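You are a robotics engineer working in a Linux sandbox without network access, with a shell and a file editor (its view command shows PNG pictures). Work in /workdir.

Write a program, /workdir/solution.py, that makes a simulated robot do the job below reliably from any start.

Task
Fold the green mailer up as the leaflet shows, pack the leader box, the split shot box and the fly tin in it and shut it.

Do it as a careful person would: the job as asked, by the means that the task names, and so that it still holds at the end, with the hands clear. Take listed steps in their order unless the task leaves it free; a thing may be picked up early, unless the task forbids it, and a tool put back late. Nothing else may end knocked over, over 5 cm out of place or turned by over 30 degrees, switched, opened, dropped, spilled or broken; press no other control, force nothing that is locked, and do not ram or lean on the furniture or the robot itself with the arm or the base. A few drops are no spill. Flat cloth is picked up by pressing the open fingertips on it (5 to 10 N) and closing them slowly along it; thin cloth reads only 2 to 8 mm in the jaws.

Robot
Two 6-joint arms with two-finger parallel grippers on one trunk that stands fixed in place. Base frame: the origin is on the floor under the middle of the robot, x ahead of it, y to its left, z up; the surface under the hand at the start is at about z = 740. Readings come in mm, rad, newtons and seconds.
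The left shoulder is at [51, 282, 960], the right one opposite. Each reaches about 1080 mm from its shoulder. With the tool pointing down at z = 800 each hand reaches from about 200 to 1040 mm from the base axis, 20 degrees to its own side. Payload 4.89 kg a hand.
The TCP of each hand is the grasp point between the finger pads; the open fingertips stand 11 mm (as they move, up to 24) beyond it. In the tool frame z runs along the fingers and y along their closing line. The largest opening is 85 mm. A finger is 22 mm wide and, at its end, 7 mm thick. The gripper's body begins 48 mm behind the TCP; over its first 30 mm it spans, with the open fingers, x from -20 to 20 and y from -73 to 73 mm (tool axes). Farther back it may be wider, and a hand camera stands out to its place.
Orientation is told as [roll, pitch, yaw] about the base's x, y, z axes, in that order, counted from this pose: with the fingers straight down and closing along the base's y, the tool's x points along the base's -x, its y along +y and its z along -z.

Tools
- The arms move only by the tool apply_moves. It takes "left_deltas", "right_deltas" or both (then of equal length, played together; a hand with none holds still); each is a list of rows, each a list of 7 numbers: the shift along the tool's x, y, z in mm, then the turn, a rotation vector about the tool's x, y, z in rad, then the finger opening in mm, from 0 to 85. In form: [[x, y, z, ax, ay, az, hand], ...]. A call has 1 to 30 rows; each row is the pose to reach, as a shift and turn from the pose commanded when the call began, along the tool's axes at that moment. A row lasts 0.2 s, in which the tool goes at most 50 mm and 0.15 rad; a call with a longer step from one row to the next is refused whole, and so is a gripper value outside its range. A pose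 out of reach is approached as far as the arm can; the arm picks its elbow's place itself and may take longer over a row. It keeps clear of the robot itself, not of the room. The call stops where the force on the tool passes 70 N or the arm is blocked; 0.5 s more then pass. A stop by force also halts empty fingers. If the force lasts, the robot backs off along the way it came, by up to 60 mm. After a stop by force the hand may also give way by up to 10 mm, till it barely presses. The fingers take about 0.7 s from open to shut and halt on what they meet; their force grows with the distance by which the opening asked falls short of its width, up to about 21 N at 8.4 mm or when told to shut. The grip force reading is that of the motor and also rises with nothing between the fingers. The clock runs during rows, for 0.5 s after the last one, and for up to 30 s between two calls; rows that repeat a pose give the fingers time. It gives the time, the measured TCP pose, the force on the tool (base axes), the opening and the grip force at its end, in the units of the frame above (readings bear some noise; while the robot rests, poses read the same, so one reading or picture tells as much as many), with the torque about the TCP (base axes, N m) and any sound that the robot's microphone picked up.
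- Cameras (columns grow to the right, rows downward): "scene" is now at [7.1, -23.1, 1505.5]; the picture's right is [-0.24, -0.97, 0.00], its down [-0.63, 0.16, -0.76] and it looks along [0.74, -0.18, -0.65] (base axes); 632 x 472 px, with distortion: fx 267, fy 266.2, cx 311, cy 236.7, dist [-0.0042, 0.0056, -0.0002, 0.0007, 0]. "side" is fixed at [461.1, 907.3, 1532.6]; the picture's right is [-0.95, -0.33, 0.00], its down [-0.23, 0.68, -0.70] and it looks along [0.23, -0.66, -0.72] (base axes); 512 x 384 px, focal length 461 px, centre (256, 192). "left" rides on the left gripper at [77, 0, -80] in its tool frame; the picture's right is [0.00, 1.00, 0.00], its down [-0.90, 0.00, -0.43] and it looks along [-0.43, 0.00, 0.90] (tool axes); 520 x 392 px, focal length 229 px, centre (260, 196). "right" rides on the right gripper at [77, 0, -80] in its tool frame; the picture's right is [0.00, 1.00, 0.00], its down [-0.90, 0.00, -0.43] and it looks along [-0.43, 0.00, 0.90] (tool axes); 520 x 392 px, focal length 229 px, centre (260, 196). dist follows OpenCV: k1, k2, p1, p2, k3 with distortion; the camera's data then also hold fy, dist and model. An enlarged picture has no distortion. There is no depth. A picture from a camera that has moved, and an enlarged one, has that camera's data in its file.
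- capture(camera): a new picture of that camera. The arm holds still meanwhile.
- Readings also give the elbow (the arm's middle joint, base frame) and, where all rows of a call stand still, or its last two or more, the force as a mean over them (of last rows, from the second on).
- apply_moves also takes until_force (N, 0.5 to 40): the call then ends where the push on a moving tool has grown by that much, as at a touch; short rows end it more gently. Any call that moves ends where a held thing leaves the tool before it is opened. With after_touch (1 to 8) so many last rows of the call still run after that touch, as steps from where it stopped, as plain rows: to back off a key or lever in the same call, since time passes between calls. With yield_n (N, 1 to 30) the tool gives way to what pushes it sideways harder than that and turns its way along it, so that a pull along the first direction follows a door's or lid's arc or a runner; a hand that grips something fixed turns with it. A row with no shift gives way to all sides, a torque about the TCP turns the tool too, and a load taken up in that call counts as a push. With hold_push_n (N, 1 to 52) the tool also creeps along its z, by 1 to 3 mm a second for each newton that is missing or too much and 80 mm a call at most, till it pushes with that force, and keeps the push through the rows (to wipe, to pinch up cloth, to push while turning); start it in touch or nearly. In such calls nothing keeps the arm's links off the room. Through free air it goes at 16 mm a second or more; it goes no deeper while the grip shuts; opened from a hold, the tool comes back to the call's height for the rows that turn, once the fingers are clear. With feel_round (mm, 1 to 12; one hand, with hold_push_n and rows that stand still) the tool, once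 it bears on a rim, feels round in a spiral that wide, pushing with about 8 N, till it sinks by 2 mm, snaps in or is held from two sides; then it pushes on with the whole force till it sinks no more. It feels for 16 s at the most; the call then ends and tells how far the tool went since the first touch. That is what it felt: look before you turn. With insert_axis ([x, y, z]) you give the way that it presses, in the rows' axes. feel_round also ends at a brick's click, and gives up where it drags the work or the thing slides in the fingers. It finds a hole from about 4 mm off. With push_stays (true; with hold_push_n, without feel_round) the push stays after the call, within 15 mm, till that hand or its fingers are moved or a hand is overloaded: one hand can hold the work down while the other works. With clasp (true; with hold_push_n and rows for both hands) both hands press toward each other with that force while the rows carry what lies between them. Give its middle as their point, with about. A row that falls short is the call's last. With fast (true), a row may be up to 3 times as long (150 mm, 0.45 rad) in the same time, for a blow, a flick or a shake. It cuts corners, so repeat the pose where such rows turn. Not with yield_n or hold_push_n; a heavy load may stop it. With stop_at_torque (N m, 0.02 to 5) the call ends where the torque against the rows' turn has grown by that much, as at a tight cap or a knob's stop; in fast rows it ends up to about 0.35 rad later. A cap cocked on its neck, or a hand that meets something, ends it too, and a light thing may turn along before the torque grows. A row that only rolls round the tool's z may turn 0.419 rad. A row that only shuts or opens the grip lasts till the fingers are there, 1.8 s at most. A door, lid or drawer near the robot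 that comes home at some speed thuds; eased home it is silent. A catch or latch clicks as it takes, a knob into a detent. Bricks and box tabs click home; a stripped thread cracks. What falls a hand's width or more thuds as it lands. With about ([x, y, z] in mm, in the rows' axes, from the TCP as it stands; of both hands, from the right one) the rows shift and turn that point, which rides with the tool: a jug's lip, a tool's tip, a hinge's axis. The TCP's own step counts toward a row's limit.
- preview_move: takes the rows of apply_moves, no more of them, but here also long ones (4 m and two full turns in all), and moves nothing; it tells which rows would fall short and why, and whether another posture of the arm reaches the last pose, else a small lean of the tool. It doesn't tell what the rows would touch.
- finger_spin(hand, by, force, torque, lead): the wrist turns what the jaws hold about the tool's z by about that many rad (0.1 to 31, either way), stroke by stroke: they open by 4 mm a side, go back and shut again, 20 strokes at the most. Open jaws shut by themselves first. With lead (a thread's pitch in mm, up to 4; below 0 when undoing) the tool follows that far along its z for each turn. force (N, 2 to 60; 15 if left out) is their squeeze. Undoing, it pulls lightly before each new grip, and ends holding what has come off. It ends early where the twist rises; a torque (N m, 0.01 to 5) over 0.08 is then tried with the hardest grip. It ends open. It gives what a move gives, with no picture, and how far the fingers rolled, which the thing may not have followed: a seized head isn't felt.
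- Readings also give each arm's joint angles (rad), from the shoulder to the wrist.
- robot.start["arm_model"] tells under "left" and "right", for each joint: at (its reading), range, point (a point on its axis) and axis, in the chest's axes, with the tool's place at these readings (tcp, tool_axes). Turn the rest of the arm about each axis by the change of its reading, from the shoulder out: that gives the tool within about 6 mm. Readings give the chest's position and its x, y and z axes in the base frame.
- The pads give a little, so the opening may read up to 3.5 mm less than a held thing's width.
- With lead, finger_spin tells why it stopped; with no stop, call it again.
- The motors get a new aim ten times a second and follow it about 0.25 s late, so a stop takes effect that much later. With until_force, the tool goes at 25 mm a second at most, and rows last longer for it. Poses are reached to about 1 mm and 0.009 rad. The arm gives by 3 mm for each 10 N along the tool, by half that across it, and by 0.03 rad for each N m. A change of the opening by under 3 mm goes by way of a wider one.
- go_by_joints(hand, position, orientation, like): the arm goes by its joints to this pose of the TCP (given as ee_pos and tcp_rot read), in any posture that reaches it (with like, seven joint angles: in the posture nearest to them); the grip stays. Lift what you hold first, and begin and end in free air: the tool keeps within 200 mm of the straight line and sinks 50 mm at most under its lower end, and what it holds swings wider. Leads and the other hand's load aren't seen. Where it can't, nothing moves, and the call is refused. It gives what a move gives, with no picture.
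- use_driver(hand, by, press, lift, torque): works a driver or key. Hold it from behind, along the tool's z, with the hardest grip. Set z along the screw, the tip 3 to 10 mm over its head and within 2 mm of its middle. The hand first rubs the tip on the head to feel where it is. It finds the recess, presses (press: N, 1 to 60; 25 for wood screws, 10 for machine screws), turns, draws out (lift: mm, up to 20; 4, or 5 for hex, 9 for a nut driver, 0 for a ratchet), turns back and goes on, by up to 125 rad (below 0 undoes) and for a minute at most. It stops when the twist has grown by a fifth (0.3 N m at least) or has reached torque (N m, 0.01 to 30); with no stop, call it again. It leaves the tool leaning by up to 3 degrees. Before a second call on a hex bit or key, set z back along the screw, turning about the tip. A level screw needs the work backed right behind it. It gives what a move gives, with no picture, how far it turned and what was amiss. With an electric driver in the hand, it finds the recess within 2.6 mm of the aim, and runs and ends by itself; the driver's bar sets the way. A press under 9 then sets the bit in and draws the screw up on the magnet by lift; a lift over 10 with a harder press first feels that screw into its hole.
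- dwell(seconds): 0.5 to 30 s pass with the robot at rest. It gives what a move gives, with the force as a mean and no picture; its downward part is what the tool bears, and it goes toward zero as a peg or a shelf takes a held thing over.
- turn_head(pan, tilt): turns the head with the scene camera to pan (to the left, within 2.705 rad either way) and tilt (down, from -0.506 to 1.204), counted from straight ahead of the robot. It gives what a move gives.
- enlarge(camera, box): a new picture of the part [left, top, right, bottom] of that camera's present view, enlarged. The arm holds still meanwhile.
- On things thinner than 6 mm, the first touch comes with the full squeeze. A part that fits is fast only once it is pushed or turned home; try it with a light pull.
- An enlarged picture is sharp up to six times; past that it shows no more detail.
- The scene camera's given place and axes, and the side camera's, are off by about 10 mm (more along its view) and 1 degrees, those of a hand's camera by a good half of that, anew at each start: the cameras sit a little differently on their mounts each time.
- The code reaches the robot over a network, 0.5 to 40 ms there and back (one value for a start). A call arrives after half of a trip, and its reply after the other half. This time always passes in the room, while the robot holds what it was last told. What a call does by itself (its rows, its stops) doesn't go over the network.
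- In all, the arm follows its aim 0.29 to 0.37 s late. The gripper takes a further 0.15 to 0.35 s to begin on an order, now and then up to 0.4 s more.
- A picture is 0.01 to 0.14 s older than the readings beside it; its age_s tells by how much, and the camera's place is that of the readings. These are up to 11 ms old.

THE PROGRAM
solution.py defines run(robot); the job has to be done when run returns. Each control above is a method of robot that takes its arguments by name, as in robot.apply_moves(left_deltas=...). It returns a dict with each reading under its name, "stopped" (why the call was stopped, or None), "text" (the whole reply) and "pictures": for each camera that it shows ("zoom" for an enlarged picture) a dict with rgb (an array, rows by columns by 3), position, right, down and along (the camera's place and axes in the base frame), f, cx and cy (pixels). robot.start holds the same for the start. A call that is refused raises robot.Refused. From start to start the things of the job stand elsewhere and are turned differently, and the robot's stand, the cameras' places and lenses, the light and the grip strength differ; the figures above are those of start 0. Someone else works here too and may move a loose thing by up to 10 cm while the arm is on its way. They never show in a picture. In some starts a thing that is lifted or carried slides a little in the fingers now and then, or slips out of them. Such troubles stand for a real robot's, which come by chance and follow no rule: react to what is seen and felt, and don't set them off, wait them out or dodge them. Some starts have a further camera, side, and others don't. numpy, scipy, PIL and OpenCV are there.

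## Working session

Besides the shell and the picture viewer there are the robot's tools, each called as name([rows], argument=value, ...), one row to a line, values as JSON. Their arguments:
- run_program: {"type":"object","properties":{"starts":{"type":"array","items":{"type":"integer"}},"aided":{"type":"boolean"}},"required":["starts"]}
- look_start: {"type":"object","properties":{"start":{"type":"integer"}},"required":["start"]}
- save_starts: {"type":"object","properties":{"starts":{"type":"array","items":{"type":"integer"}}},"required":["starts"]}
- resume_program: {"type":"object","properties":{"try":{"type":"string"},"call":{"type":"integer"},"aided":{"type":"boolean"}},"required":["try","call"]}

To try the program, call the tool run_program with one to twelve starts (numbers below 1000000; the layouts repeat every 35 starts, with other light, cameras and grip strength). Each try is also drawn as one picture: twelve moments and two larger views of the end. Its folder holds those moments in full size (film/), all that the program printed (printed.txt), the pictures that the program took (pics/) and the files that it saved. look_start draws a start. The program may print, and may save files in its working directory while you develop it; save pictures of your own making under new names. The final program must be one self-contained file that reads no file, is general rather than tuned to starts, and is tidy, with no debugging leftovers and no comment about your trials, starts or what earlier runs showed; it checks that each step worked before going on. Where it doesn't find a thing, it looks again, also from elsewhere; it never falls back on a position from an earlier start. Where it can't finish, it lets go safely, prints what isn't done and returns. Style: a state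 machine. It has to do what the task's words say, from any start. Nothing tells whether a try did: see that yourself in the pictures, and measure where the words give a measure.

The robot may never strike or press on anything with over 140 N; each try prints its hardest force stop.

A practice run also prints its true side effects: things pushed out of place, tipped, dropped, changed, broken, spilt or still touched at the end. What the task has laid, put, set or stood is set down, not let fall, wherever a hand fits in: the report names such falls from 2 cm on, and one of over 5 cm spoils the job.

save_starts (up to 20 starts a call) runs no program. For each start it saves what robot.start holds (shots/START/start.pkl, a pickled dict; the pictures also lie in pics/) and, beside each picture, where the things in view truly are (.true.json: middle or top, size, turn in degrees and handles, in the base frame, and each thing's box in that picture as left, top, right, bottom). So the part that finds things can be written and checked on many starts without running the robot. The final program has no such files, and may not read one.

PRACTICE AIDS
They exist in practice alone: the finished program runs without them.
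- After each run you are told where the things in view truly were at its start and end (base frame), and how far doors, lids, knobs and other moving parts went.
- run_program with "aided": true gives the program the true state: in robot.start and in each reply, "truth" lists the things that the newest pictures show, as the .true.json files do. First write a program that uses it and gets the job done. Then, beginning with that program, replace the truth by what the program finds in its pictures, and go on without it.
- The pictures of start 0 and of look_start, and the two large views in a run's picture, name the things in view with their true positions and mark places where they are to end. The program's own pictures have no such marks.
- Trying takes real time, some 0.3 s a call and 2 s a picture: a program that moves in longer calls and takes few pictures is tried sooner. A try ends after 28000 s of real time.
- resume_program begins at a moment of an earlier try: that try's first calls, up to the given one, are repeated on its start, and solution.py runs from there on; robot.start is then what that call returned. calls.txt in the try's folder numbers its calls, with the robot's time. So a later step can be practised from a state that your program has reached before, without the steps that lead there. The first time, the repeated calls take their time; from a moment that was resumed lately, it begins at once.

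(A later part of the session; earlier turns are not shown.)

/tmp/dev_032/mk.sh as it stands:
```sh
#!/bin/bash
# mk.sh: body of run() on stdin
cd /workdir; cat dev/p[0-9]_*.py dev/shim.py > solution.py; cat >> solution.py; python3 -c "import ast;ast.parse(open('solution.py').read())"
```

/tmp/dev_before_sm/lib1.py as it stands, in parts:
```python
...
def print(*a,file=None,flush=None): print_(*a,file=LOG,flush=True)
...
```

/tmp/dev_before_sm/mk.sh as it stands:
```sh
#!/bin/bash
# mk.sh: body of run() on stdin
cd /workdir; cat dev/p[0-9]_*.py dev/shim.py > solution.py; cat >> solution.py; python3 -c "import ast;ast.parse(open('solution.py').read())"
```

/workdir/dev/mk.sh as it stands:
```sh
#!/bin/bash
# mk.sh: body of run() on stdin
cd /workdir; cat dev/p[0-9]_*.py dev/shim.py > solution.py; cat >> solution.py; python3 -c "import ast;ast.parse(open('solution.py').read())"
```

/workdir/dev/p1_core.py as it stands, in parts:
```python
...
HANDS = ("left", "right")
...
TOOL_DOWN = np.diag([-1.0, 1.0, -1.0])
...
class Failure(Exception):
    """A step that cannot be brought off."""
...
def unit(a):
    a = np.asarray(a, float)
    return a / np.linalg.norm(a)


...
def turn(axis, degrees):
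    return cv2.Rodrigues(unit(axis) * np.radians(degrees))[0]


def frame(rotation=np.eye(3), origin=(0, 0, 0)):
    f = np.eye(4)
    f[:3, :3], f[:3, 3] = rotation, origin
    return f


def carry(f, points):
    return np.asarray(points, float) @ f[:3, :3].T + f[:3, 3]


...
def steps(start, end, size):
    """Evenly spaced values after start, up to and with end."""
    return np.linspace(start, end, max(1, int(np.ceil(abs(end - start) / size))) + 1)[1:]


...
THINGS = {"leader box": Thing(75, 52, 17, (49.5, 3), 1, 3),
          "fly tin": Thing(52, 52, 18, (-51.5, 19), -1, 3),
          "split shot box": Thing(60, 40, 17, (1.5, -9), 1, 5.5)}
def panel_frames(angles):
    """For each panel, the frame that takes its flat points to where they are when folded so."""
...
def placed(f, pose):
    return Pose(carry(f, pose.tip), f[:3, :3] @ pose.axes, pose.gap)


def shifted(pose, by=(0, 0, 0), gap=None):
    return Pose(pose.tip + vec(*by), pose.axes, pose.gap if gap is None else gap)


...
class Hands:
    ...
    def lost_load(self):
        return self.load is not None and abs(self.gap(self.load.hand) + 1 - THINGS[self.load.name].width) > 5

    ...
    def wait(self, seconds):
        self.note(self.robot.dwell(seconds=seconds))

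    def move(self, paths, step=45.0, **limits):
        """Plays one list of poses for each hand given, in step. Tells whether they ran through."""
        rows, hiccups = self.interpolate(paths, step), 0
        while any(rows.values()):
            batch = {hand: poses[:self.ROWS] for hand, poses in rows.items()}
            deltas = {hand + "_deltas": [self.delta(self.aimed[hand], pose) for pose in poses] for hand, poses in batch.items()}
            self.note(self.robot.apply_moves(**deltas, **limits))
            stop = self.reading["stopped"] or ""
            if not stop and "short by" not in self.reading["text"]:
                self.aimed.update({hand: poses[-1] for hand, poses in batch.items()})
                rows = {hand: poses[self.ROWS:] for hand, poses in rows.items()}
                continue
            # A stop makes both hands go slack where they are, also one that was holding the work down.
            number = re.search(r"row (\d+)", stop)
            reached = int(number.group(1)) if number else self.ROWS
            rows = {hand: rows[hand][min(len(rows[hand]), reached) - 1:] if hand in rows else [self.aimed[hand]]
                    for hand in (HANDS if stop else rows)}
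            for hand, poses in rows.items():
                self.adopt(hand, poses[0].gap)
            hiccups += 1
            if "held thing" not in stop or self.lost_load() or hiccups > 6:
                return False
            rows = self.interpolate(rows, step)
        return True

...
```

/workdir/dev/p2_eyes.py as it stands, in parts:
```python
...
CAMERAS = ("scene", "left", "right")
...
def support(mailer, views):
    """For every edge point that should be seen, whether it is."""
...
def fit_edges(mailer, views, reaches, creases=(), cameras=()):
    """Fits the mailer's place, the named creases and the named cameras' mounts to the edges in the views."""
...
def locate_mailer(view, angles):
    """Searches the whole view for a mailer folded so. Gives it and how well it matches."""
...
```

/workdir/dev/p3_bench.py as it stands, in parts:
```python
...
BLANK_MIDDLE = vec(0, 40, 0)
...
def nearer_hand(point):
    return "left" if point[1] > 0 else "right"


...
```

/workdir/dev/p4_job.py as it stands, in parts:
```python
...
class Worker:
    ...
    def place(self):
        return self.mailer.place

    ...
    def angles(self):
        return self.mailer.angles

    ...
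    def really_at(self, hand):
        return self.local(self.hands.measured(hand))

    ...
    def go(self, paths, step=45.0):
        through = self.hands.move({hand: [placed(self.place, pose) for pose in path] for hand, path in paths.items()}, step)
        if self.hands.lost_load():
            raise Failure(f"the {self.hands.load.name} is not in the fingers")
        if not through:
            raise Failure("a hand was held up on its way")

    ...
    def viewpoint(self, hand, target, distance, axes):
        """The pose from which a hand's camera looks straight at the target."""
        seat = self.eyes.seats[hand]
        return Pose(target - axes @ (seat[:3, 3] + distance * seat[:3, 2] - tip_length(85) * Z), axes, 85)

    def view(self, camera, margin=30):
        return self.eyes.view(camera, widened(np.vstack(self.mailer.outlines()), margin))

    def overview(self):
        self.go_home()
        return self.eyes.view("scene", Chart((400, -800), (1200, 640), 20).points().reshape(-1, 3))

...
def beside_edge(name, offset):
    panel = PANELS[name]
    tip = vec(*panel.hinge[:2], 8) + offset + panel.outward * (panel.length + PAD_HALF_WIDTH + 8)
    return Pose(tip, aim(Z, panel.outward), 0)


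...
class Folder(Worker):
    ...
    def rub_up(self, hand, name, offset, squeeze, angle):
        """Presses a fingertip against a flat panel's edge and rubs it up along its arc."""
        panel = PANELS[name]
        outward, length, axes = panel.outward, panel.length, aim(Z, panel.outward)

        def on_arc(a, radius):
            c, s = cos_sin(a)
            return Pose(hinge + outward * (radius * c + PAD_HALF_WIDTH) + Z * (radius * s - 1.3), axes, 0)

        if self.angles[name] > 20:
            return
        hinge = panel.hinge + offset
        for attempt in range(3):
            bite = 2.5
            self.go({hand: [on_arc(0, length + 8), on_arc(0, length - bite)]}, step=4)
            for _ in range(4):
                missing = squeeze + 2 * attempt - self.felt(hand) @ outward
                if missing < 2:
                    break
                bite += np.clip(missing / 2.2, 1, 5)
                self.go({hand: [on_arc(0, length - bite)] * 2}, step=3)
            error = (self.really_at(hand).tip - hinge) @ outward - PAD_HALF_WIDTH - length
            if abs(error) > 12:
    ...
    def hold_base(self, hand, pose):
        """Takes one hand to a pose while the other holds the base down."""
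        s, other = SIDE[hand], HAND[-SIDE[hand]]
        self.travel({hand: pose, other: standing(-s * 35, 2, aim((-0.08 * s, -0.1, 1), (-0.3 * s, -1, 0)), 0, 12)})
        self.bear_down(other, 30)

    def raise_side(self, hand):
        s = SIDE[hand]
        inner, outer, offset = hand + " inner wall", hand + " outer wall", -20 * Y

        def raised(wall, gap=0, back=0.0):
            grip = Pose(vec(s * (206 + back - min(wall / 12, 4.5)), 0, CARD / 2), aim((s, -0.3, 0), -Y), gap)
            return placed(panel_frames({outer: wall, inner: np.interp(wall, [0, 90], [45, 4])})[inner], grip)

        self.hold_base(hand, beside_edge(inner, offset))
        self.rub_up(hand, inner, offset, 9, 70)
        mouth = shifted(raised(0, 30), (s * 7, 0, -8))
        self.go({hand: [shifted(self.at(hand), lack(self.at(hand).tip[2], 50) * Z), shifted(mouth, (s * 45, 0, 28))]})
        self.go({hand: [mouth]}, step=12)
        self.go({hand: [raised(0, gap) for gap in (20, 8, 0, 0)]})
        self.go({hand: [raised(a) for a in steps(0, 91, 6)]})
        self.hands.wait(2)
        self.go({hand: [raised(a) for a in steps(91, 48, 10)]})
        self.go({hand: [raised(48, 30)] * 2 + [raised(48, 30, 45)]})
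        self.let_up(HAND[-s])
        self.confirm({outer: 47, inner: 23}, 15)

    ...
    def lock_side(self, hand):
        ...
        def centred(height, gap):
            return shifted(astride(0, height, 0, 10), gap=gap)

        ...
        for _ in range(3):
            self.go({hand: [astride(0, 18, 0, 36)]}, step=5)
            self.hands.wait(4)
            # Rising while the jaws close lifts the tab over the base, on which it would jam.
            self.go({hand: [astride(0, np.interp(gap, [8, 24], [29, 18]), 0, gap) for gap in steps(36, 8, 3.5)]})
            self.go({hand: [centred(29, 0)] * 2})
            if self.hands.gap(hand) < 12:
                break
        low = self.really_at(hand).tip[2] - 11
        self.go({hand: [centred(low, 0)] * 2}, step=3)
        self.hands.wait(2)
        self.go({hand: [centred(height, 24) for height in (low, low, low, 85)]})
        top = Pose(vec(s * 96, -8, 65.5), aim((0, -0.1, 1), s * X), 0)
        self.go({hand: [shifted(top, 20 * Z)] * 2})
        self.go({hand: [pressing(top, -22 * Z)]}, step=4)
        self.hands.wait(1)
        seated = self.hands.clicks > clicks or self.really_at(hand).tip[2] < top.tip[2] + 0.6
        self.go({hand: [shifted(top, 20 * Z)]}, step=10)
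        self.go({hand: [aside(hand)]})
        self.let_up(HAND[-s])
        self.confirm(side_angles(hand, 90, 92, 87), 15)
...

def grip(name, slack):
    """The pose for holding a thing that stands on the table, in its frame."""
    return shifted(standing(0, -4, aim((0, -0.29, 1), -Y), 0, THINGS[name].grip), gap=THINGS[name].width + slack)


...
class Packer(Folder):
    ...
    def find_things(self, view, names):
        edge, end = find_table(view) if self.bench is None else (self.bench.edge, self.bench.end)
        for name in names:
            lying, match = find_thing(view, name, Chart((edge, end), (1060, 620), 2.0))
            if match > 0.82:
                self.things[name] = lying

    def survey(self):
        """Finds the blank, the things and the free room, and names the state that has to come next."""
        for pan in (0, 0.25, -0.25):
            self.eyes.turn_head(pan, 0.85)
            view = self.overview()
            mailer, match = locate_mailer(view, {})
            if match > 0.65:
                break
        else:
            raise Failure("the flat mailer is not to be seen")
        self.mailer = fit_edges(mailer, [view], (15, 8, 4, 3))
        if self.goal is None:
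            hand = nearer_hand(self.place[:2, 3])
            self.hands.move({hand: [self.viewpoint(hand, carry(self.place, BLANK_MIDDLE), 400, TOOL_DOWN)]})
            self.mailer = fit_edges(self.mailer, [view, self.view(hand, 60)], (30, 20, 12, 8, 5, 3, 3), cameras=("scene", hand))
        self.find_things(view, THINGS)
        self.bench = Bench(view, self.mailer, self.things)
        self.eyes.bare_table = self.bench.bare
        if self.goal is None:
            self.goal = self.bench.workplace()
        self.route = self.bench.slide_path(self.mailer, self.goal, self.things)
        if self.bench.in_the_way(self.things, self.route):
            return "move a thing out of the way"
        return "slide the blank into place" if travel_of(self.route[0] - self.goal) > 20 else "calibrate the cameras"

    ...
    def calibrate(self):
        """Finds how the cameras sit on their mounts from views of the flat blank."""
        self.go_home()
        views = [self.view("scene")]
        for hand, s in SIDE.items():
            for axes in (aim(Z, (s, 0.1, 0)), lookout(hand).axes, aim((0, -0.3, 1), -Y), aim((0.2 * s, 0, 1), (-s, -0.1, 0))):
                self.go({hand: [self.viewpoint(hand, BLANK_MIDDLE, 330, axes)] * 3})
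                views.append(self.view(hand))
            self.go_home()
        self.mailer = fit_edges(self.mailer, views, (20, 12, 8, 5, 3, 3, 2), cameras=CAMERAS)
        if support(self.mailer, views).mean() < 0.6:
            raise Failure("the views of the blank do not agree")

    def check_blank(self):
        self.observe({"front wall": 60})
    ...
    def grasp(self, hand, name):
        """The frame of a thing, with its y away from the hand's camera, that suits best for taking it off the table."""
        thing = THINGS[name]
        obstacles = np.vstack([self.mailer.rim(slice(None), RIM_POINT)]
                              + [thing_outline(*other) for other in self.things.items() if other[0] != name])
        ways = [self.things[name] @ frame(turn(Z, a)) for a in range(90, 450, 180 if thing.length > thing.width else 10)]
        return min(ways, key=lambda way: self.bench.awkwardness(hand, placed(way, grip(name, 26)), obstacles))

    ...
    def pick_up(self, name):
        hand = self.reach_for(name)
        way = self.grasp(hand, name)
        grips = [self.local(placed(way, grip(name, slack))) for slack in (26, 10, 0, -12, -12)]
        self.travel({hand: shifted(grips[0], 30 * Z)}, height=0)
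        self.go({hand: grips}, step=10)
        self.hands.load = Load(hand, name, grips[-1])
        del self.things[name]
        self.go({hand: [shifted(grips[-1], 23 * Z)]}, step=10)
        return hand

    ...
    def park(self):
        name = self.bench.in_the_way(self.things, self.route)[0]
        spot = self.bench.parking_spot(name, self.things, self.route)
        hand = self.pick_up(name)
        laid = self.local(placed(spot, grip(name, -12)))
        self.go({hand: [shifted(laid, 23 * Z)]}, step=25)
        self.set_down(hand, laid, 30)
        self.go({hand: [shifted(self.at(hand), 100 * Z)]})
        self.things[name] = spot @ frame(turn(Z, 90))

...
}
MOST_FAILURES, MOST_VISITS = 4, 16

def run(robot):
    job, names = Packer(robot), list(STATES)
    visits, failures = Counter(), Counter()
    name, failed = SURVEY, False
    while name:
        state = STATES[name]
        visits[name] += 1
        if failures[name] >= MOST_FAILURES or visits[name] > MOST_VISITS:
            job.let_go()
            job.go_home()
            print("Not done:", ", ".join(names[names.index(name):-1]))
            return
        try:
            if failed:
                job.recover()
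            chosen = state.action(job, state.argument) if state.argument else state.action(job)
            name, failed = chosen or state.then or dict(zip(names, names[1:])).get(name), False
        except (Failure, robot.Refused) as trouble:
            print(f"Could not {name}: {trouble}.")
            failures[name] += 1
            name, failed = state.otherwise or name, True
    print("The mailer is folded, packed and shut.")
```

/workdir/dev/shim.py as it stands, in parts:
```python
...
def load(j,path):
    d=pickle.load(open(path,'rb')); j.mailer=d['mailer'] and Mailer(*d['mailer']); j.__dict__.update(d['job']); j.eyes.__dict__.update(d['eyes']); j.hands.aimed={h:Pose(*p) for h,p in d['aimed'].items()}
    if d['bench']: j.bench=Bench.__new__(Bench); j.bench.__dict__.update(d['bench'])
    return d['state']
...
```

```bash
cd /workdir && cat > dev/e10.py <<'E'
import sys; sys.path.insert(0,'/workdir/dev')
from ld import *
def six(m): return np.r_[m[:3,3],np.degrees(cv2.Rodrigues(m[:3,:3])[0].ravel())]
A=[]
for d in sorted(glob.glob('/workdir/runs/050_*')+glob.glob('/workdir/runs/042_*')):
    if '120' in d: continue
    r=pickle.load(open(sorted(glob.glob(d+'/v*.pkl'))[-1],'rb')); A+=[six(r['mounts'][h]) for h in HANDS]
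A=np.array(A); print(A.mean(0),A.std(0),abs(A).max(0))
E
python3 dev/e10.py; for d in runs/050_* runs/042_*; do sed '/== calibrate/,$d' $d/log.txt | grep "close ... 70" | grep -v 120; done | grep -oE "\[.*\]" | tr '\n' ' '
```

```text
[-0.5 -0.3 -0.8 -0.1  0.1  0. ] [3.6 3.6 5.7 0.3 0.4 0.3] [ 8.6  8.4 11.   0.8  1.   0.6]
[-10.6   3.7  -0. ] [-3.2 -1.6  0. ] [1.9 4.8 2. ] [-2.9 -5.7  0. ] [-2.5 -3.3  0. ] [-7.  -7.5  0. ] [-4.1 -0.6  0. ] [-6.8  2.3  0. ] [  37.  -139.9  -78. ] [  26.6 -142.9  -82. ] [  12.  -140.4   88. ] [-4.7 -2.5  0. ] [ 5.3 -3.5 -0. ] [0.6 1.3 0. ] [-11.1  -6.    0. ] [-5.3  5.5 -0. ] [0.4 0.9 0. ] [ 4.5 -7.7  0. ] [ 9.6 -2.9 -0. ] [-0.7  7.2  0. ] [-1.2 -0.8  2. ] [-5.5  6.6 -0. ] [-1.8  3.6 -0. ] [1.3 0.5 0. ] [-1.4  0.3  0. ] [ 0.2 -7.   0. ] [-27.4   7.5  -2. ] [-4.   1.5  0. ] [-4.6  1.9  1. ] [ 5.6 -2.3  0. ] [-5.1 -5.6 -0. ] [-2.5  6.6  1. ] 
```

```bash
cd /workdir && grep -l "\-27.4" runs/05*/log.txt runs/042*/log.txt | head -1 | xargs grep -B3 -A7 "\-27.4" | cut -c1-120 | head -12; python3 - <<'E'
p='dev/p1_core.py'; s=open(p).read()
s=s.replace('''            hiccups += 1
            if "held thing" not in stop or self.lost_load() or hiccups > 6:
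                return False
''','''            jolt = "passed its limit" in stop and not any(hand + " hand" in stop for hand in paths)
            hiccups += 3 if jolt else 1
            if not (jolt or "held thing" in stop) or self.lost_load() or hiccups > 6:
                return False
''')
open(p,'w').write(s)
p='dev/p4_job.py'; s=open(p).read()
a=s.index('''        if self.goal is None:
            hand = nearer_hand(self.place'''); b=s.index("        self.find_things(view, THINGS)")
s=s[:a]+'''        if self.goal is None:
            self.align_head(view)
'''+s[b:]
s=s.replace('''    def survey(self):''','''    def align_head(self, overview):
        """Corrects the head camera's aim by a closer look at the blank with a hand's camera."""
        hand = nearer_hand(self.place[:2, 3])
        self.hands.move({hand: [self.viewpoint(hand, carry(self.place, BLANK_MIDDLE), 400, TOOL_DOWN)]})
        views = [self.view(hand, 90), overview]
        mailer = fit_edges(locate_mailer(views[0], {})[0] or self.mailer, views[:1], (25, 15, 8, 4, 3))
        rays = [unit(carry(np.linalg.inv(overview.pose) @ guess.place, BLANK_MIDDLE)) for guess in (self.mailer, mailer)]
        self.eyes.mounts["scene"] = frame(cv2.Rodrigues(np.cross(*rays))[0])
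        self.mailer = fit_edges(mailer, views, (15, 12, 8, 5, 3, 3), cameras=("scene", hand))
        self.check_cameras(views)

    def check_cameras(self, views):
        if support(self.mailer, views).mean() < 0.55:
            self.eyes.mounts.update({camera: np.eye(4) for camera in CAMERAS})
            self.goal = None
            raise Failure("the views of the blank do not agree")

    def survey(self):''')
s=s.replace('''        if support(self.mailer, views).mean() < 0.6:
            raise Failure("the views of the blank do not agree")

    def check_blank''','''        self.check_cameras(views)

    def check_blank''')
s=s.replace('''        if self.angles[name] > 20:
            return
        hinge = panel.hinge + offset
''','''        hinge = panel.hinge + offset
        if carry(panel_frames(self.angles)[name], hinge + length * outward)[2] > 17:
            return
''')
s=s.replace('''            return placed(panel_frames({outer: wall, inner: np.interp(wall, [0, 90], [45, 4])})[inner], grip)

        self.hold_base(hand, beside_edge(inner, offset))
        self.rub_up(hand, inner, offset, 9, 70)
        mouth = shifted(raised(0, 30), (s * 7, 0, -8))
''','''            return placed(panel_frames({outer: wall, inner: np.interp(wall, [first, 90], [45, 4])})[inner], grip)

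        first = self.angles[outer] if self.angles[outer] > 8 else 0
        self.hold_base(hand, beside_edge(inner, offset))
        self.rub_up(hand, inner, offset, 9, 70)
        mouth = shifted(raised(first, 30), turn(Y, -s * first) @ (s * 7, 0, -8))
''')
s=s.replace('''        self.go({hand: [raised(0, gap) for gap in (20, 8, 0, 0)]})
        self.go({hand: [raised(a) for a in steps(0, 91, 6)]})''','''        self.go({hand: [raised(first, gap) for gap in (20, 8, 0, 0)]})
        self.go({hand: [raised(a) for a in steps(first, 91, 6)]})''')
s=s.replace('''        low = self.really_at(hand).tip[2] - 11
        self.go({hand: [centred(low, 0)] * 2}, step=3)
        self.hands.wait(2)
        self.go({hand: [centred(height, 24) for height in (low, low, low, 85)]})
''','''        self.go({hand: [centred(20, 0)]}, step=3)
        self.hands.wait(2)
        # Sliding down with a lighter squeeze strokes the tab into the mouth of its slot.
        self.go({hand: [centred(height, 6) for height in (20, 20, 10)]}, step=2)
        self.go({hand: [centred(height, 24) for height in (10, 10, 10, 85)]})
''')
s=s.replace("grip(name, 26)","grip(name, WIDE)").replace("for slack in (26, 10, 0, -12, -12)","for slack in (WIDE, 10, 0, TIGHT, TIGHT)").replace("grip(name, -12)","grip(name, TIGHT)")
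s=s.replace('''def grip(name, slack):''','''WIDE, TIGHT = 30, -12


def grip(name, slack):''')
s=s.replace("MOST_FAILURES, MOST_VISITS = 4, 16","MOST_FAILURES, MOST_VISITS = 6, 24")
s=s.replace('''            print("Not done:", ", ".join(names[names.index(name):-1]))
''','''            unpacked = [thing for thing in THINGS if thing not in job.packed]
            print(f"Not done: {name}, and the steps after it. Not packed: {', '.join(unpacked) or 'nothing'}.")
''')
open(p,'w').write(s)
E
grep "== lock the left" runs/050_start111/log.txt; echo "RESUME='/workdir/runs/050_start111/job242.pkl'; STOP='pack the leader box'" | dev/mk.sh; ls runs/050_start111/job24*
```

```text
 7 t13 R(198,130,102.7)g78 | 
>>  close lea 160 5 [-5.8  2.7  0. ]
 9 t17 R(192,133,36.1)g78 | lea=(717,-293,748,-24,0)
>>  close lea 70 42 [-27.4   7.5  -2. ]
 11 t20 R(234,131,101.6)g78 | 
>>  close lea 160 24 [-4.   1.5  0. ]
 13 t24 R(248,152,36.1)g78 | 
>>  close lea 70 0 [-4.   1.5  0. ]
 15 t27 R(248,151,36.1)g78 | 
 16 t29 R(249,149,9.0)g51 | lea=(717,-292,752,-24,0)
 17 t30 R(247,150,31.3)g51 | lea=(718,-291,774,-24,0)
== lock the left side call 241
== lock the left side call 268
runs/050_start111/job241.pkl
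```

```bash
cd /workdir && echo "RESUME='/workdir/runs/050_start111/job241.pkl'; STOP='pack the leader box'" | dev/mk.sh
```

```text
(no output)
```

resume_program(try="050_start111", call=241, aided=true)

```text
start 111: the program ran to its end; ended at 597 s after 26 calls; force stops 0; side effects: none; picture: runs/051_start111/film.png
truly, at the start (base frame, mm): green mailer middle [740.0, -78.0, 741.0], turned -150.0 degrees; leader box middle [604.0, -413.0, 748.0], turned -26.0 degrees; green mailer inside top [742.0, -81.0, 743.0], turned -150.0 degrees; split shot box middle [552.0, -302.0, 748.0], turned 162.0 degrees; fly tin middle [712.0, 246.0, 749.0], turned 113.0 degrees; green mailer front wall middle [699.0, -6.0, 742.0], turned to 0.0 degrees (shut 90.0, open 0.0); green mailer right inner wall middle [567.0, -176.0, 742.0], turned to 0.0 degrees (shut 90.0, open 0.0); green mailer right wall top middle [597.0, -159.0, 742.0], turned to 0.0 degrees (shut 90.0, open 0.0); green mailer right back ear middle [678.0, -207.0, 741.0], turned to 0.0 degrees (shut 90.0, open 0.0); green mailer left front ear middle [802.0, 51.0, 742.0], turned to -0.0 degrees (shut 90.0, open 0.0); green mailer right lid wing middle [725.0, -275.0, 742.0], turned to 0.0 degrees (shut 90.0, open 0.0); green mailer right outer wall middle [627.0, -142.0, 742.0], turned to 0.0 degrees (shut 90.0, open 0.0); green mailer right front ear middle [598.0, -65.0, 742.0], turned to -0.0 degrees (shut 90.0, open 0.0); green mailer left outer wall middle [853.0, -14.0, 741.0], turned to -0.0 degrees (shut 90.0, open 0.0); green mailer back wall middle [781.0, -150.0, 741.0], turned to -0.0 degrees (shut 90.0, open 0.0); green mailer lid middle [821.0, -221.0, 742.0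], turned to 0.0 degrees (shut 90.0, open 0.0)
truly, at the end (base frame, mm): green mailer middle [645.0, 1.0, 741.0], turned -91.0 degrees; leader box middle [604.0, -413.0, 748.0], turned -26.0 degrees; green mailer inside top [649.0, 0.0, 743.0], turned -91.0 degrees; split shot box middle [725.0, -412.0, 748.0], turned 180.0 degrees; fly tin middle [711.0, 340.0, 749.0], turned 101.0 degrees; green mailer right lid wing middle [704.0, -111.0, 854.0], turned to 0.0 degrees (shut 90.0, open 0.0); green mailer left lid wing middle [708.0, 109.0, 854.0], turned to 1.3 degrees (shut 90.0, open 0.0); green mailer right wall top middle [644.0, -95.0, 804.0], turned to 92.9 degrees (shut 90.0, open 0.0); green mailer left wall top middle [647.0, 96.0, 804.0], turned to 91.9 degrees (shut 90.0, open 0.0); green mailer tuck flap middle [712.0, -1.0, 932.0], turned to -0.0 degrees (shut 90.0, open 0.0); green mailer right front ear middle [612.0, -94.0, 773.0], turned to 89.4 degrees (shut 90.0, open 0.0); green mailer left front ear middle [616.0, 96.0, 773.0], turned to 89.4 degrees (shut 90.0, open 0.0); green mailer right outer wall middle [644.0, -98.0, 773.0], turned to 89.5 degrees (shut 90.0, open 0.0); green mailer right inner wall middle [644.0, -91.0, 774.0], turned to 86.5 degrees (shut 90.0, open 0.0); green mailer left outer wall middle [647.0, 99.0, 773.0], turned to 89.5 degrees (shut 90.0, open 0.0); green mailer left inner wall middle [647.0, 92.0, 774.0], turned to 87.4 degrees (shut 90.0, open 0.0)
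truly, parts that move: green mailer front wall turns from 90 (shut) to 0 (open) degrees: 0 at the start, 0 to 145 on the way, 85.2 at the end; green mailer right inner wall turns from 90 (shut) to 0 (open) degrees: 0 at the start, -0.2 to 109.3 on the way, 86.5 at the end; green mailer right wall top turns from 90 (shut) to 0 (open) degrees: 0 at the start, -3 to 97.9 on the way, 92.9 at the end; green mailer right back ear turns from 90 (shut) to 0 (open) degrees: 0 at the start, -24.3 to 146.6 on the way, 89.4 at the end; green mailer left front ear turns from 90 (shut) to 0 (open) degrees: -0 at the start, -23.7 to 155.2 on the way, 89.4 at the end; green mailer right lid wing turns from 90 (shut) to 0 (open) degrees: 0 at the start, 0 to 0 on the way, 0 at the end; green mailer right outer wall turns from 90 (shut) to 0 (open) degrees: 0 at the start, -0.1 to 90.4 on the way, 89.5 at the end; green mailer right front ear turns from 90 (shut) to 0 (open) degrees: -0 at the start, -23.7 to 153.2 on the way, 89.4 at the end
```

```bash
cd /workdir; cut -c1-150 runs/051*/log.txt
```

```text
 1 capture | M=(645,1,-91,0) fly=(711,340,749,101,0) lea=(604,-413,748,-26,0) lfe=92 liw=24 low=51 lwt=55 rfe=89 riw=86 row=90 rwt=93 spl=(725,-412,74
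== lock the left side call 244
 245 t554 L(-145,0,135.3)g60 R(36,3,13.3)g0 | B=85 F=85 rbe=89
 246 t555 R(35,4,3.7)g0 fR(3,-4,29) | 
 247 t557 L(-149,-0,62.5)g60 | lwt=57
 248 t561 L(-79,0,47.5)g39 fL(-1,2,1) | lbe=97 lfe=99 liw=41 low=91 lwt=85
 249 t562 L(-81,-0,43.0)g37 fR(0,-1,3) | lbe=90 lfe=92 lwt=92 stopped in row 3 (left hand): HELD
 250 t564 L(-82,1,20.1)g37 fL(-0,1,3) R(34,6,3.8)g0 fR(4,1,29) | liw=56 lwt=95
 251 t568 | 
 252 t570 L(-95,0,24.6)g9 fL(4,0,-11) | lfe=90 liw=109 lwt=71
 253 t572 L(-95,0,24.8)g9 fL(4,0,-11) | 
 254 t573 L(-95,1,22.8)g9 fL(-1,-4,3) | 
 255 t575 | 
 256 t578 L(-95,0,21.3)g10 fL(-2,-4,19) | liw=100 lwt=80 heard: click
 257 t580 L(-96,-1,85.9)g24 | 
 258 t584 L(-97,-8,85.7)g0 | 
 259 t586 L(-95,-7,65.5)g0 fL(0,-4,20) | liw=88 lwt=92
 260 t587 | 
 261 t589 L(-96,-8,86.5)g0 | 
 262 t592 L(-221,-49,130.4)g0 | 
 263 t593 R(34,5,11.9)g0 | 
 264 t597 L(-181,-70,241.3)g85 R(180,-70,238.9)g85 | 
>>  saw 0.92 [646.   0. -91.] [ 0.2  0.5 -0.2] F=86 B=85 low=88 lwt=93 liw=87 lfe=91 lbe=89 row=89 rwt=92 riw=87 rfe=91 rbe=89
== pack the leader box call 267
```

```bash
cd /workdir; ls; wc -l dev/p*.py; cat dev/mk.sh
```

```text
dev
dump.py
mont.py
my
pics
runs
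shots
solution.py
start0
  288 dev/p1_core.py
  380 dev/p2_eyes.py
  147 dev/p3_bench.py
  812 dev/p4_job.py
 1627 total
#!/bin/bash
# mk.sh: body of run() on stdin
cd /workdir; cat dev/p[0-9]_*.py dev/shim.py > solution.py; cat >> solution.py; python3 -c "import ast;ast.parse(open('solution.py').read())"
```

```bash
cd /workdir; cat dev/p1_core.py
```

```text
"""Folds the green mailer, packs three things in it and shuts it.

The mailer's frame has its origin on the table under the middle of the base panel,
u to the mailer's right, v toward its lid and z up. Lengths are mm, angles degrees.
"""
import re
from collections import Counter, namedtuple
from contextlib import suppress

import cv2
import numpy as np
from scipy.spatial.transform import Rotation

X, Y, Z = np.eye(3)
HANDS = ("left", "right")
HAND = {-1: "left", 1: "right"}
SIDE = {"left": -1, "right": 1}
TOOL_DOWN = np.diag([-1.0, 1.0, -1.0])
TABLE_Z = 740.0


class Failure(Exception):
    """A step that cannot be brought off."""


# ---------------------------------------------------------------- geometry

def vec(*values):
    return np.array(values, float)


def unit(a):
    a = np.asarray(a, float)
    return a / np.linalg.norm(a)


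def cos_sin(degrees):
    return np.cos(np.radians(degrees)), np.sin(np.radians(degrees))


def turn(axis, degrees):
    return cv2.Rodrigues(unit(axis) * np.radians(degrees))[0]


def frame(rotation=np.eye(3), origin=(0, 0, 0)):
    f = np.eye(4)
    f[:3, :3], f[:3, 3] = rotation, origin
    return f


def carry(f, points):
    return np.asarray(points, float) @ f[:3, :3].T + f[:3, 3]


def table_frame(x, y, yaw):
    return frame(turn(Z, yaw), (x, y, TABLE_Z))


def wrapped(degrees, period=360):
    return (degrees + period / 2) % period - period / 2


def lack(value, wanted):
    return np.maximum(0, wanted - value)


def widened(points, margin):
    return np.vstack([np.reshape(points, (-1, 3)) + (i * margin, j * margin, 0) for i in (-1, 1) for j in (-1, 1)])


def steps(start, end, size):
    """Evenly spaced values after start, up to and with end."""
    return np.linspace(start, end, max(1, int(np.ceil(abs(end - start) / size))) + 1)[1:]


# ---------------------------------------------------------------- the mailer

CARD = 3.0
Panel = namedtuple("Panel", "parent hinge outward length outline")


def build_panels():
    """The blank as it lies flat: each panel's crease, reach from it and outline."""
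    def whole(half):
        return half + [(-u, v) for u, v in half[::-1]]

    def flip(points, su, sv):
        return [(su * u, sv * v) for u, v in points]

    wall = [(94.8, 51.6), (94.8, 114.0)]
    notch = [(10.7, 114.0), (9.2, 108.7), (5.3, 104.8), (1.0, 103.5)]
    ear = [(94.8, 54.6), (137, 55.3), (141, 59.3), (141, 96), (116.4, 110.6), (94.8, 112)]
    wing = [(87.1, 117.4), (99, 119.7), (112, 125.8), (129, 140.6), (141, 159), (141, 188), (87.1, 207.5)]
    flap = [(82.5, 214), (82.5, 248), (80.8, 256.5), (76, 264), (68.5, 268.8), (60, 270.5)]
    table = {"base": (None, (0, 0), (0, 1), 0, whole([(98.2, -51.6), (98.2, 51.6)])),
             "front wall": ("base", (0, -51.6), (0, -1), 62.4, flip(whole(wall + notch), 1, -1)),
             "back wall": ("base", (0, 51.6), (0, 1), 62.8, whole(wall)),
             "lid": ("back wall", (0, 114.4), (0, 1), 99.6, whole([(87.1, 114.4), (87.1, 214)])),
             "tuck flap": ("lid", (0, 214), (0, 1), 56.5, whole(flap))}
    for s, side in HAND.items():
        out = (s, 0)
        for name, parent, u0, u1, v0, v1 in (("outer wall", "base", 98.2, 161.2, 52.7, 52.7),
                                             ("wall top", side + " outer wall", 161.2, 168.1, 48.3, 48),
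                                             ("inner wall", side + " wall top", 168.1, 228.7, 48, 45.6)):
            outline = flip([(u0, -v0), (u1, -v1), (u1, v1), (u0, v0)], s, 1)
            table[f"{side} {name}"] = (parent, (s * u0, 0), out, u1 - u0, outline)
        table[side + " front ear"] = ("front wall", (s * 94.8, -78), out, 46.2, flip(ear, s, -1))
        table[side + " back ear"] = ("back wall", (s * 94.8, 78), out, 46.2, flip(ear, s, 1))
        table[side + " lid wing"] = ("lid", (s * 87.1, 173), out, 53.9, flip(wing, s, 1))
    return {name: Panel(parent, vec(*hinge, CARD / 2), vec(*out, 0), length, np.array(outline, float))
            for name, (parent, hinge, out, length, outline) in table.items()}


PANELS = build_panels()

# Size, then how each thing is laid down: its middle, the side of the finger held higher, its height in the fingers.
Thing = namedtuple("Thing", "length width height berth high_side grip")
THINGS = {"leader box": Thing(75, 52, 17, (49.5, 3), 1, 3),
          "fly tin": Thing(52, 52, 18, (-51.5, 19), -1, 3),
          "split shot box": Thing(60, 40, 17, (1.5, -9), 1, 5.5)}


def panel_frames(angles):
    """For each panel, the frame that takes its flat points to where they are when folded so."""
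    frames = {"base": np.eye(4)}
    for name, panel in PANELS.items():
        if panel.parent:
            rotation = turn(np.cross(panel.outward, Z), angles.get(name, 0.0))
            frames[name] = frames[panel.parent] @ frame(rotation, panel.hinge - rotation @ panel.hinge)
    return frames


# ---------------------------------------------------------------- the hands

Pose = namedtuple("Pose", "tip axes gap")
Load = namedtuple("Load", "hand name taken_from")
PAD_HALF_WIDTH, PAD_THICKNESS = 11.0, 7.0


def tip_length(gap):
    return np.interp(gap, [0, 20, 40, 60, 72, 85], [23.8, 24.1, 22.3, 18.8, 15.5, 10.8])


def aim(wrist, camera):
    """Tool axes with the wrist in one direction from the tips and the camera toward another."""
    z = -unit(wrist)
    x = unit(vec(*camera) - z * (z @ vec(*camera)))
    return np.column_stack([x, np.cross(z, x), z])


def tip_corners(axes, gap=0.0):
    """The outer corners of the fingertips, from the middle between them."""
    return np.array([axes @ (i * PAD_HALF_WIDTH, j * (gap / 2 + PAD_THICKNESS), 0)
                     for i in (-1, 1) for j in (-1, 1)])


def reach_toward(axes, direction, gap=0.0):
    return (tip_corners(axes, gap) @ direction).max()


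def finger_points(gap):
    """Points along the fingers' edges, in tool axes from the middle between the tips."""
    pad = [(11, 0, 37), (11, 0, 0), (11, 7, 0), (11, 7, 37), (19, 7, 42), (19, 7, 60)]
    back = [(7, 7, 3), (7, 13, 14), (7, 13, 35), (13, 23, 44), (13, 32, 51)]
    edge = np.vstack([np.linspace(a, b, 16) for line in (pad, back) for a, b in zip(line, line[1:])])
    return np.vstack([(edge + gap / 2 * Y) * (i, j, -1) for i in (-1, 1) for j in (-1, 1)])


def within(outline, points):
    """Which of the points lie inside the outline."""
    a, b = outline, np.roll(outline, -1, axis=0)
    x, y = points[:, :1], points[:, 1:2]
    crosses = (a[:, 1] > y) != (b[:, 1] > y)
    beyond = ((b[:, 0] - a[:, 0]) * (y - a[:, 1]) > (x - a[:, 0]) * (b[:, 1] - a[:, 1])) == (b[:, 1] > a[:, 1])
    return (crosses & beyond).sum(axis=1) % 2 == 1


def touching(angles, name, spot, axes, gap=0.0):
    """The pose in which the fingers just touch a panel's outer face, the tips at a spot of the blank."""
    f = panel_frames(angles)[name]
    local = f[:3, :3].T @ axes
    corners = tip_corners(local, gap)
    weights = np.exp(corners[:, 2] / 2)
    tip = vec(*spot, 0) - weights @ corners / weights.sum()
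    points = tip + finger_points(gap) @ local.T
    tip[2] -= points[within(PANELS[name].outline, points), 2].max()
    return Pose(carry(f, tip), axes, gap)


def placed(f, pose):
    return Pose(carry(f, pose.tip), f[:3, :3] @ pose.axes, pose.gap)


def shifted(pose, by=(0, 0, 0), gap=None):
    return Pose(pose.tip + vec(*by), pose.axes, pose.gap if gap is None else gap)


def pressing(pose, force):
    """Where to aim so that the springy arm, held up at this pose, exerts that force."""
    along = pose.axes[:, 2]
    return shifted(pose, 0.23 * vec(*force) + 0.25 * along * (along @ vec(*force)))


class Hands:
    """Moves the fingertips along poses given in the base frame."""
    ROWS, SPIN = 30, 0.14

    def __init__(self, robot):
        self.robot, self.reading = robot, robot.start
        self.clicks = 0
        self.aimed = {}
        self.load = None
        for hand in HANDS:
            self.adopt(hand, min(self.gap(hand), 85.0))

    def gap(self, hand):
        return self.reading[hand + "_finger_gap"]

    def force(self, hand):
        return vec(*self.reading[hand + "_ft_force"])

    def tool(self, hand):
        axes = Rotation.from_euler("xyz", self.reading[hand + "_tcp_rot"]).as_matrix() @ TOOL_DOWN
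        return frame(axes, self.reading[hand + "_ee_pos"])

    def measured(self, hand, gap=None):
        gap = self.gap(hand) if gap is None else gap
        return placed(self.tool(hand), Pose(tip_length(gap) * Z, np.eye(3), gap))

    def adopt(self, hand, gap):
        self.aimed[hand] = self.measured(hand, gap)

    def lost_load(self):
        return self.load is not None and abs(self.gap(self.load.hand) + 1 - THINGS[self.load.name].width) > 5

    def note(self, reading):
        self.reading = reading
        self.clicks += "click" in reading["text"]

    def wait(self, seconds):
        self.note(self.robot.dwell(seconds=seconds))

    def move(self, paths, step=45.0, **limits):
        """Plays one list of poses for each hand given, in step. Tells whether they ran through."""
        rows, hiccups = self.interpolate(paths, step), 0
        while any(rows.values()):
            batch = {hand: poses[:self.ROWS] for hand, poses in rows.items()}
            deltas = {hand + "_deltas": [self.delta(self.aimed[hand], pose) for pose in poses] for hand, poses in batch.items()}
            self.note(self.robot.apply_moves(**deltas, **limits))
            stop = self.reading["stopped"] or ""
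            if not stop and "short by" not in self.reading["text"]:
                self.aimed.update({hand: poses[-1] for hand, poses in batch.items()})
                rows = {hand: poses[self.ROWS:] for hand, poses in rows.items()}
                continue
            # A stop makes both hands go slack where they are, also one that was holding the work down.
            number = re.search(r"row (\d+)", stop)
            reached = int(number.group(1)) if number else self.ROWS
            rows = {hand: rows[hand][min(len(rows[hand]), reached) - 1:] if hand in rows else [self.aimed[hand]]
                    for hand in (HANDS if stop else rows)}
            for hand, poses in rows.items():
                self.adopt(hand, poses[0].gap)
            jolt = "passed its limit" in stop and not any(hand + " hand" in stop for hand in paths)
            hiccups += 3 if jolt else 1
            if not (jolt or "held thing" in stop) or self.lost_load() or hiccups > 6:
                return False
            rows = self.interpolate(rows, step)
        return True

    def interpolate(self, paths, step):
        rows = {hand: [self.aimed[hand]] for hand in paths}
        for i in range(max(map(len, paths.values()))):
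            legs = {}
            for hand, path in paths.items():
                a, b = rows[hand][-1], path[min(i, len(path) - 1)]
                legs[hand] = a, b, Rotation.from_matrix(a.axes.T @ b.axes).as_rotvec()
            count = max(max(np.linalg.norm(self.delta(a, b)[:3]) / step, np.linalg.norm(twist) / self.SPIN, 1)
                        for a, b, twist in legs.values())
            for hand, (a, b, twist) in legs.items():
                rows[hand] += [Pose(a.tip + t * (b.tip - a.tip) + (1 - t) * (tip_length(b.gap) - tip_length(a.gap)) * a.axes[:, 2],
                                    a.axes @ cv2.Rodrigues(twist * t)[0], b.gap) for t in steps(0, 1, 1.0001 / count)]
        return {hand: poses[1:] for hand, poses in rows.items()}

    @staticmethod
    def delta(start, end):
        a, b = (pose.tip - tip_length(pose.gap) * pose.axes[:, 2] for pose in (start, end))
        twist = Rotation.from_matrix(start.axes.T @ end.axes).as_rotvec()
        return [float(value) for value in (*start.axes.T @ (b - a), *twist, end.gap)]
```

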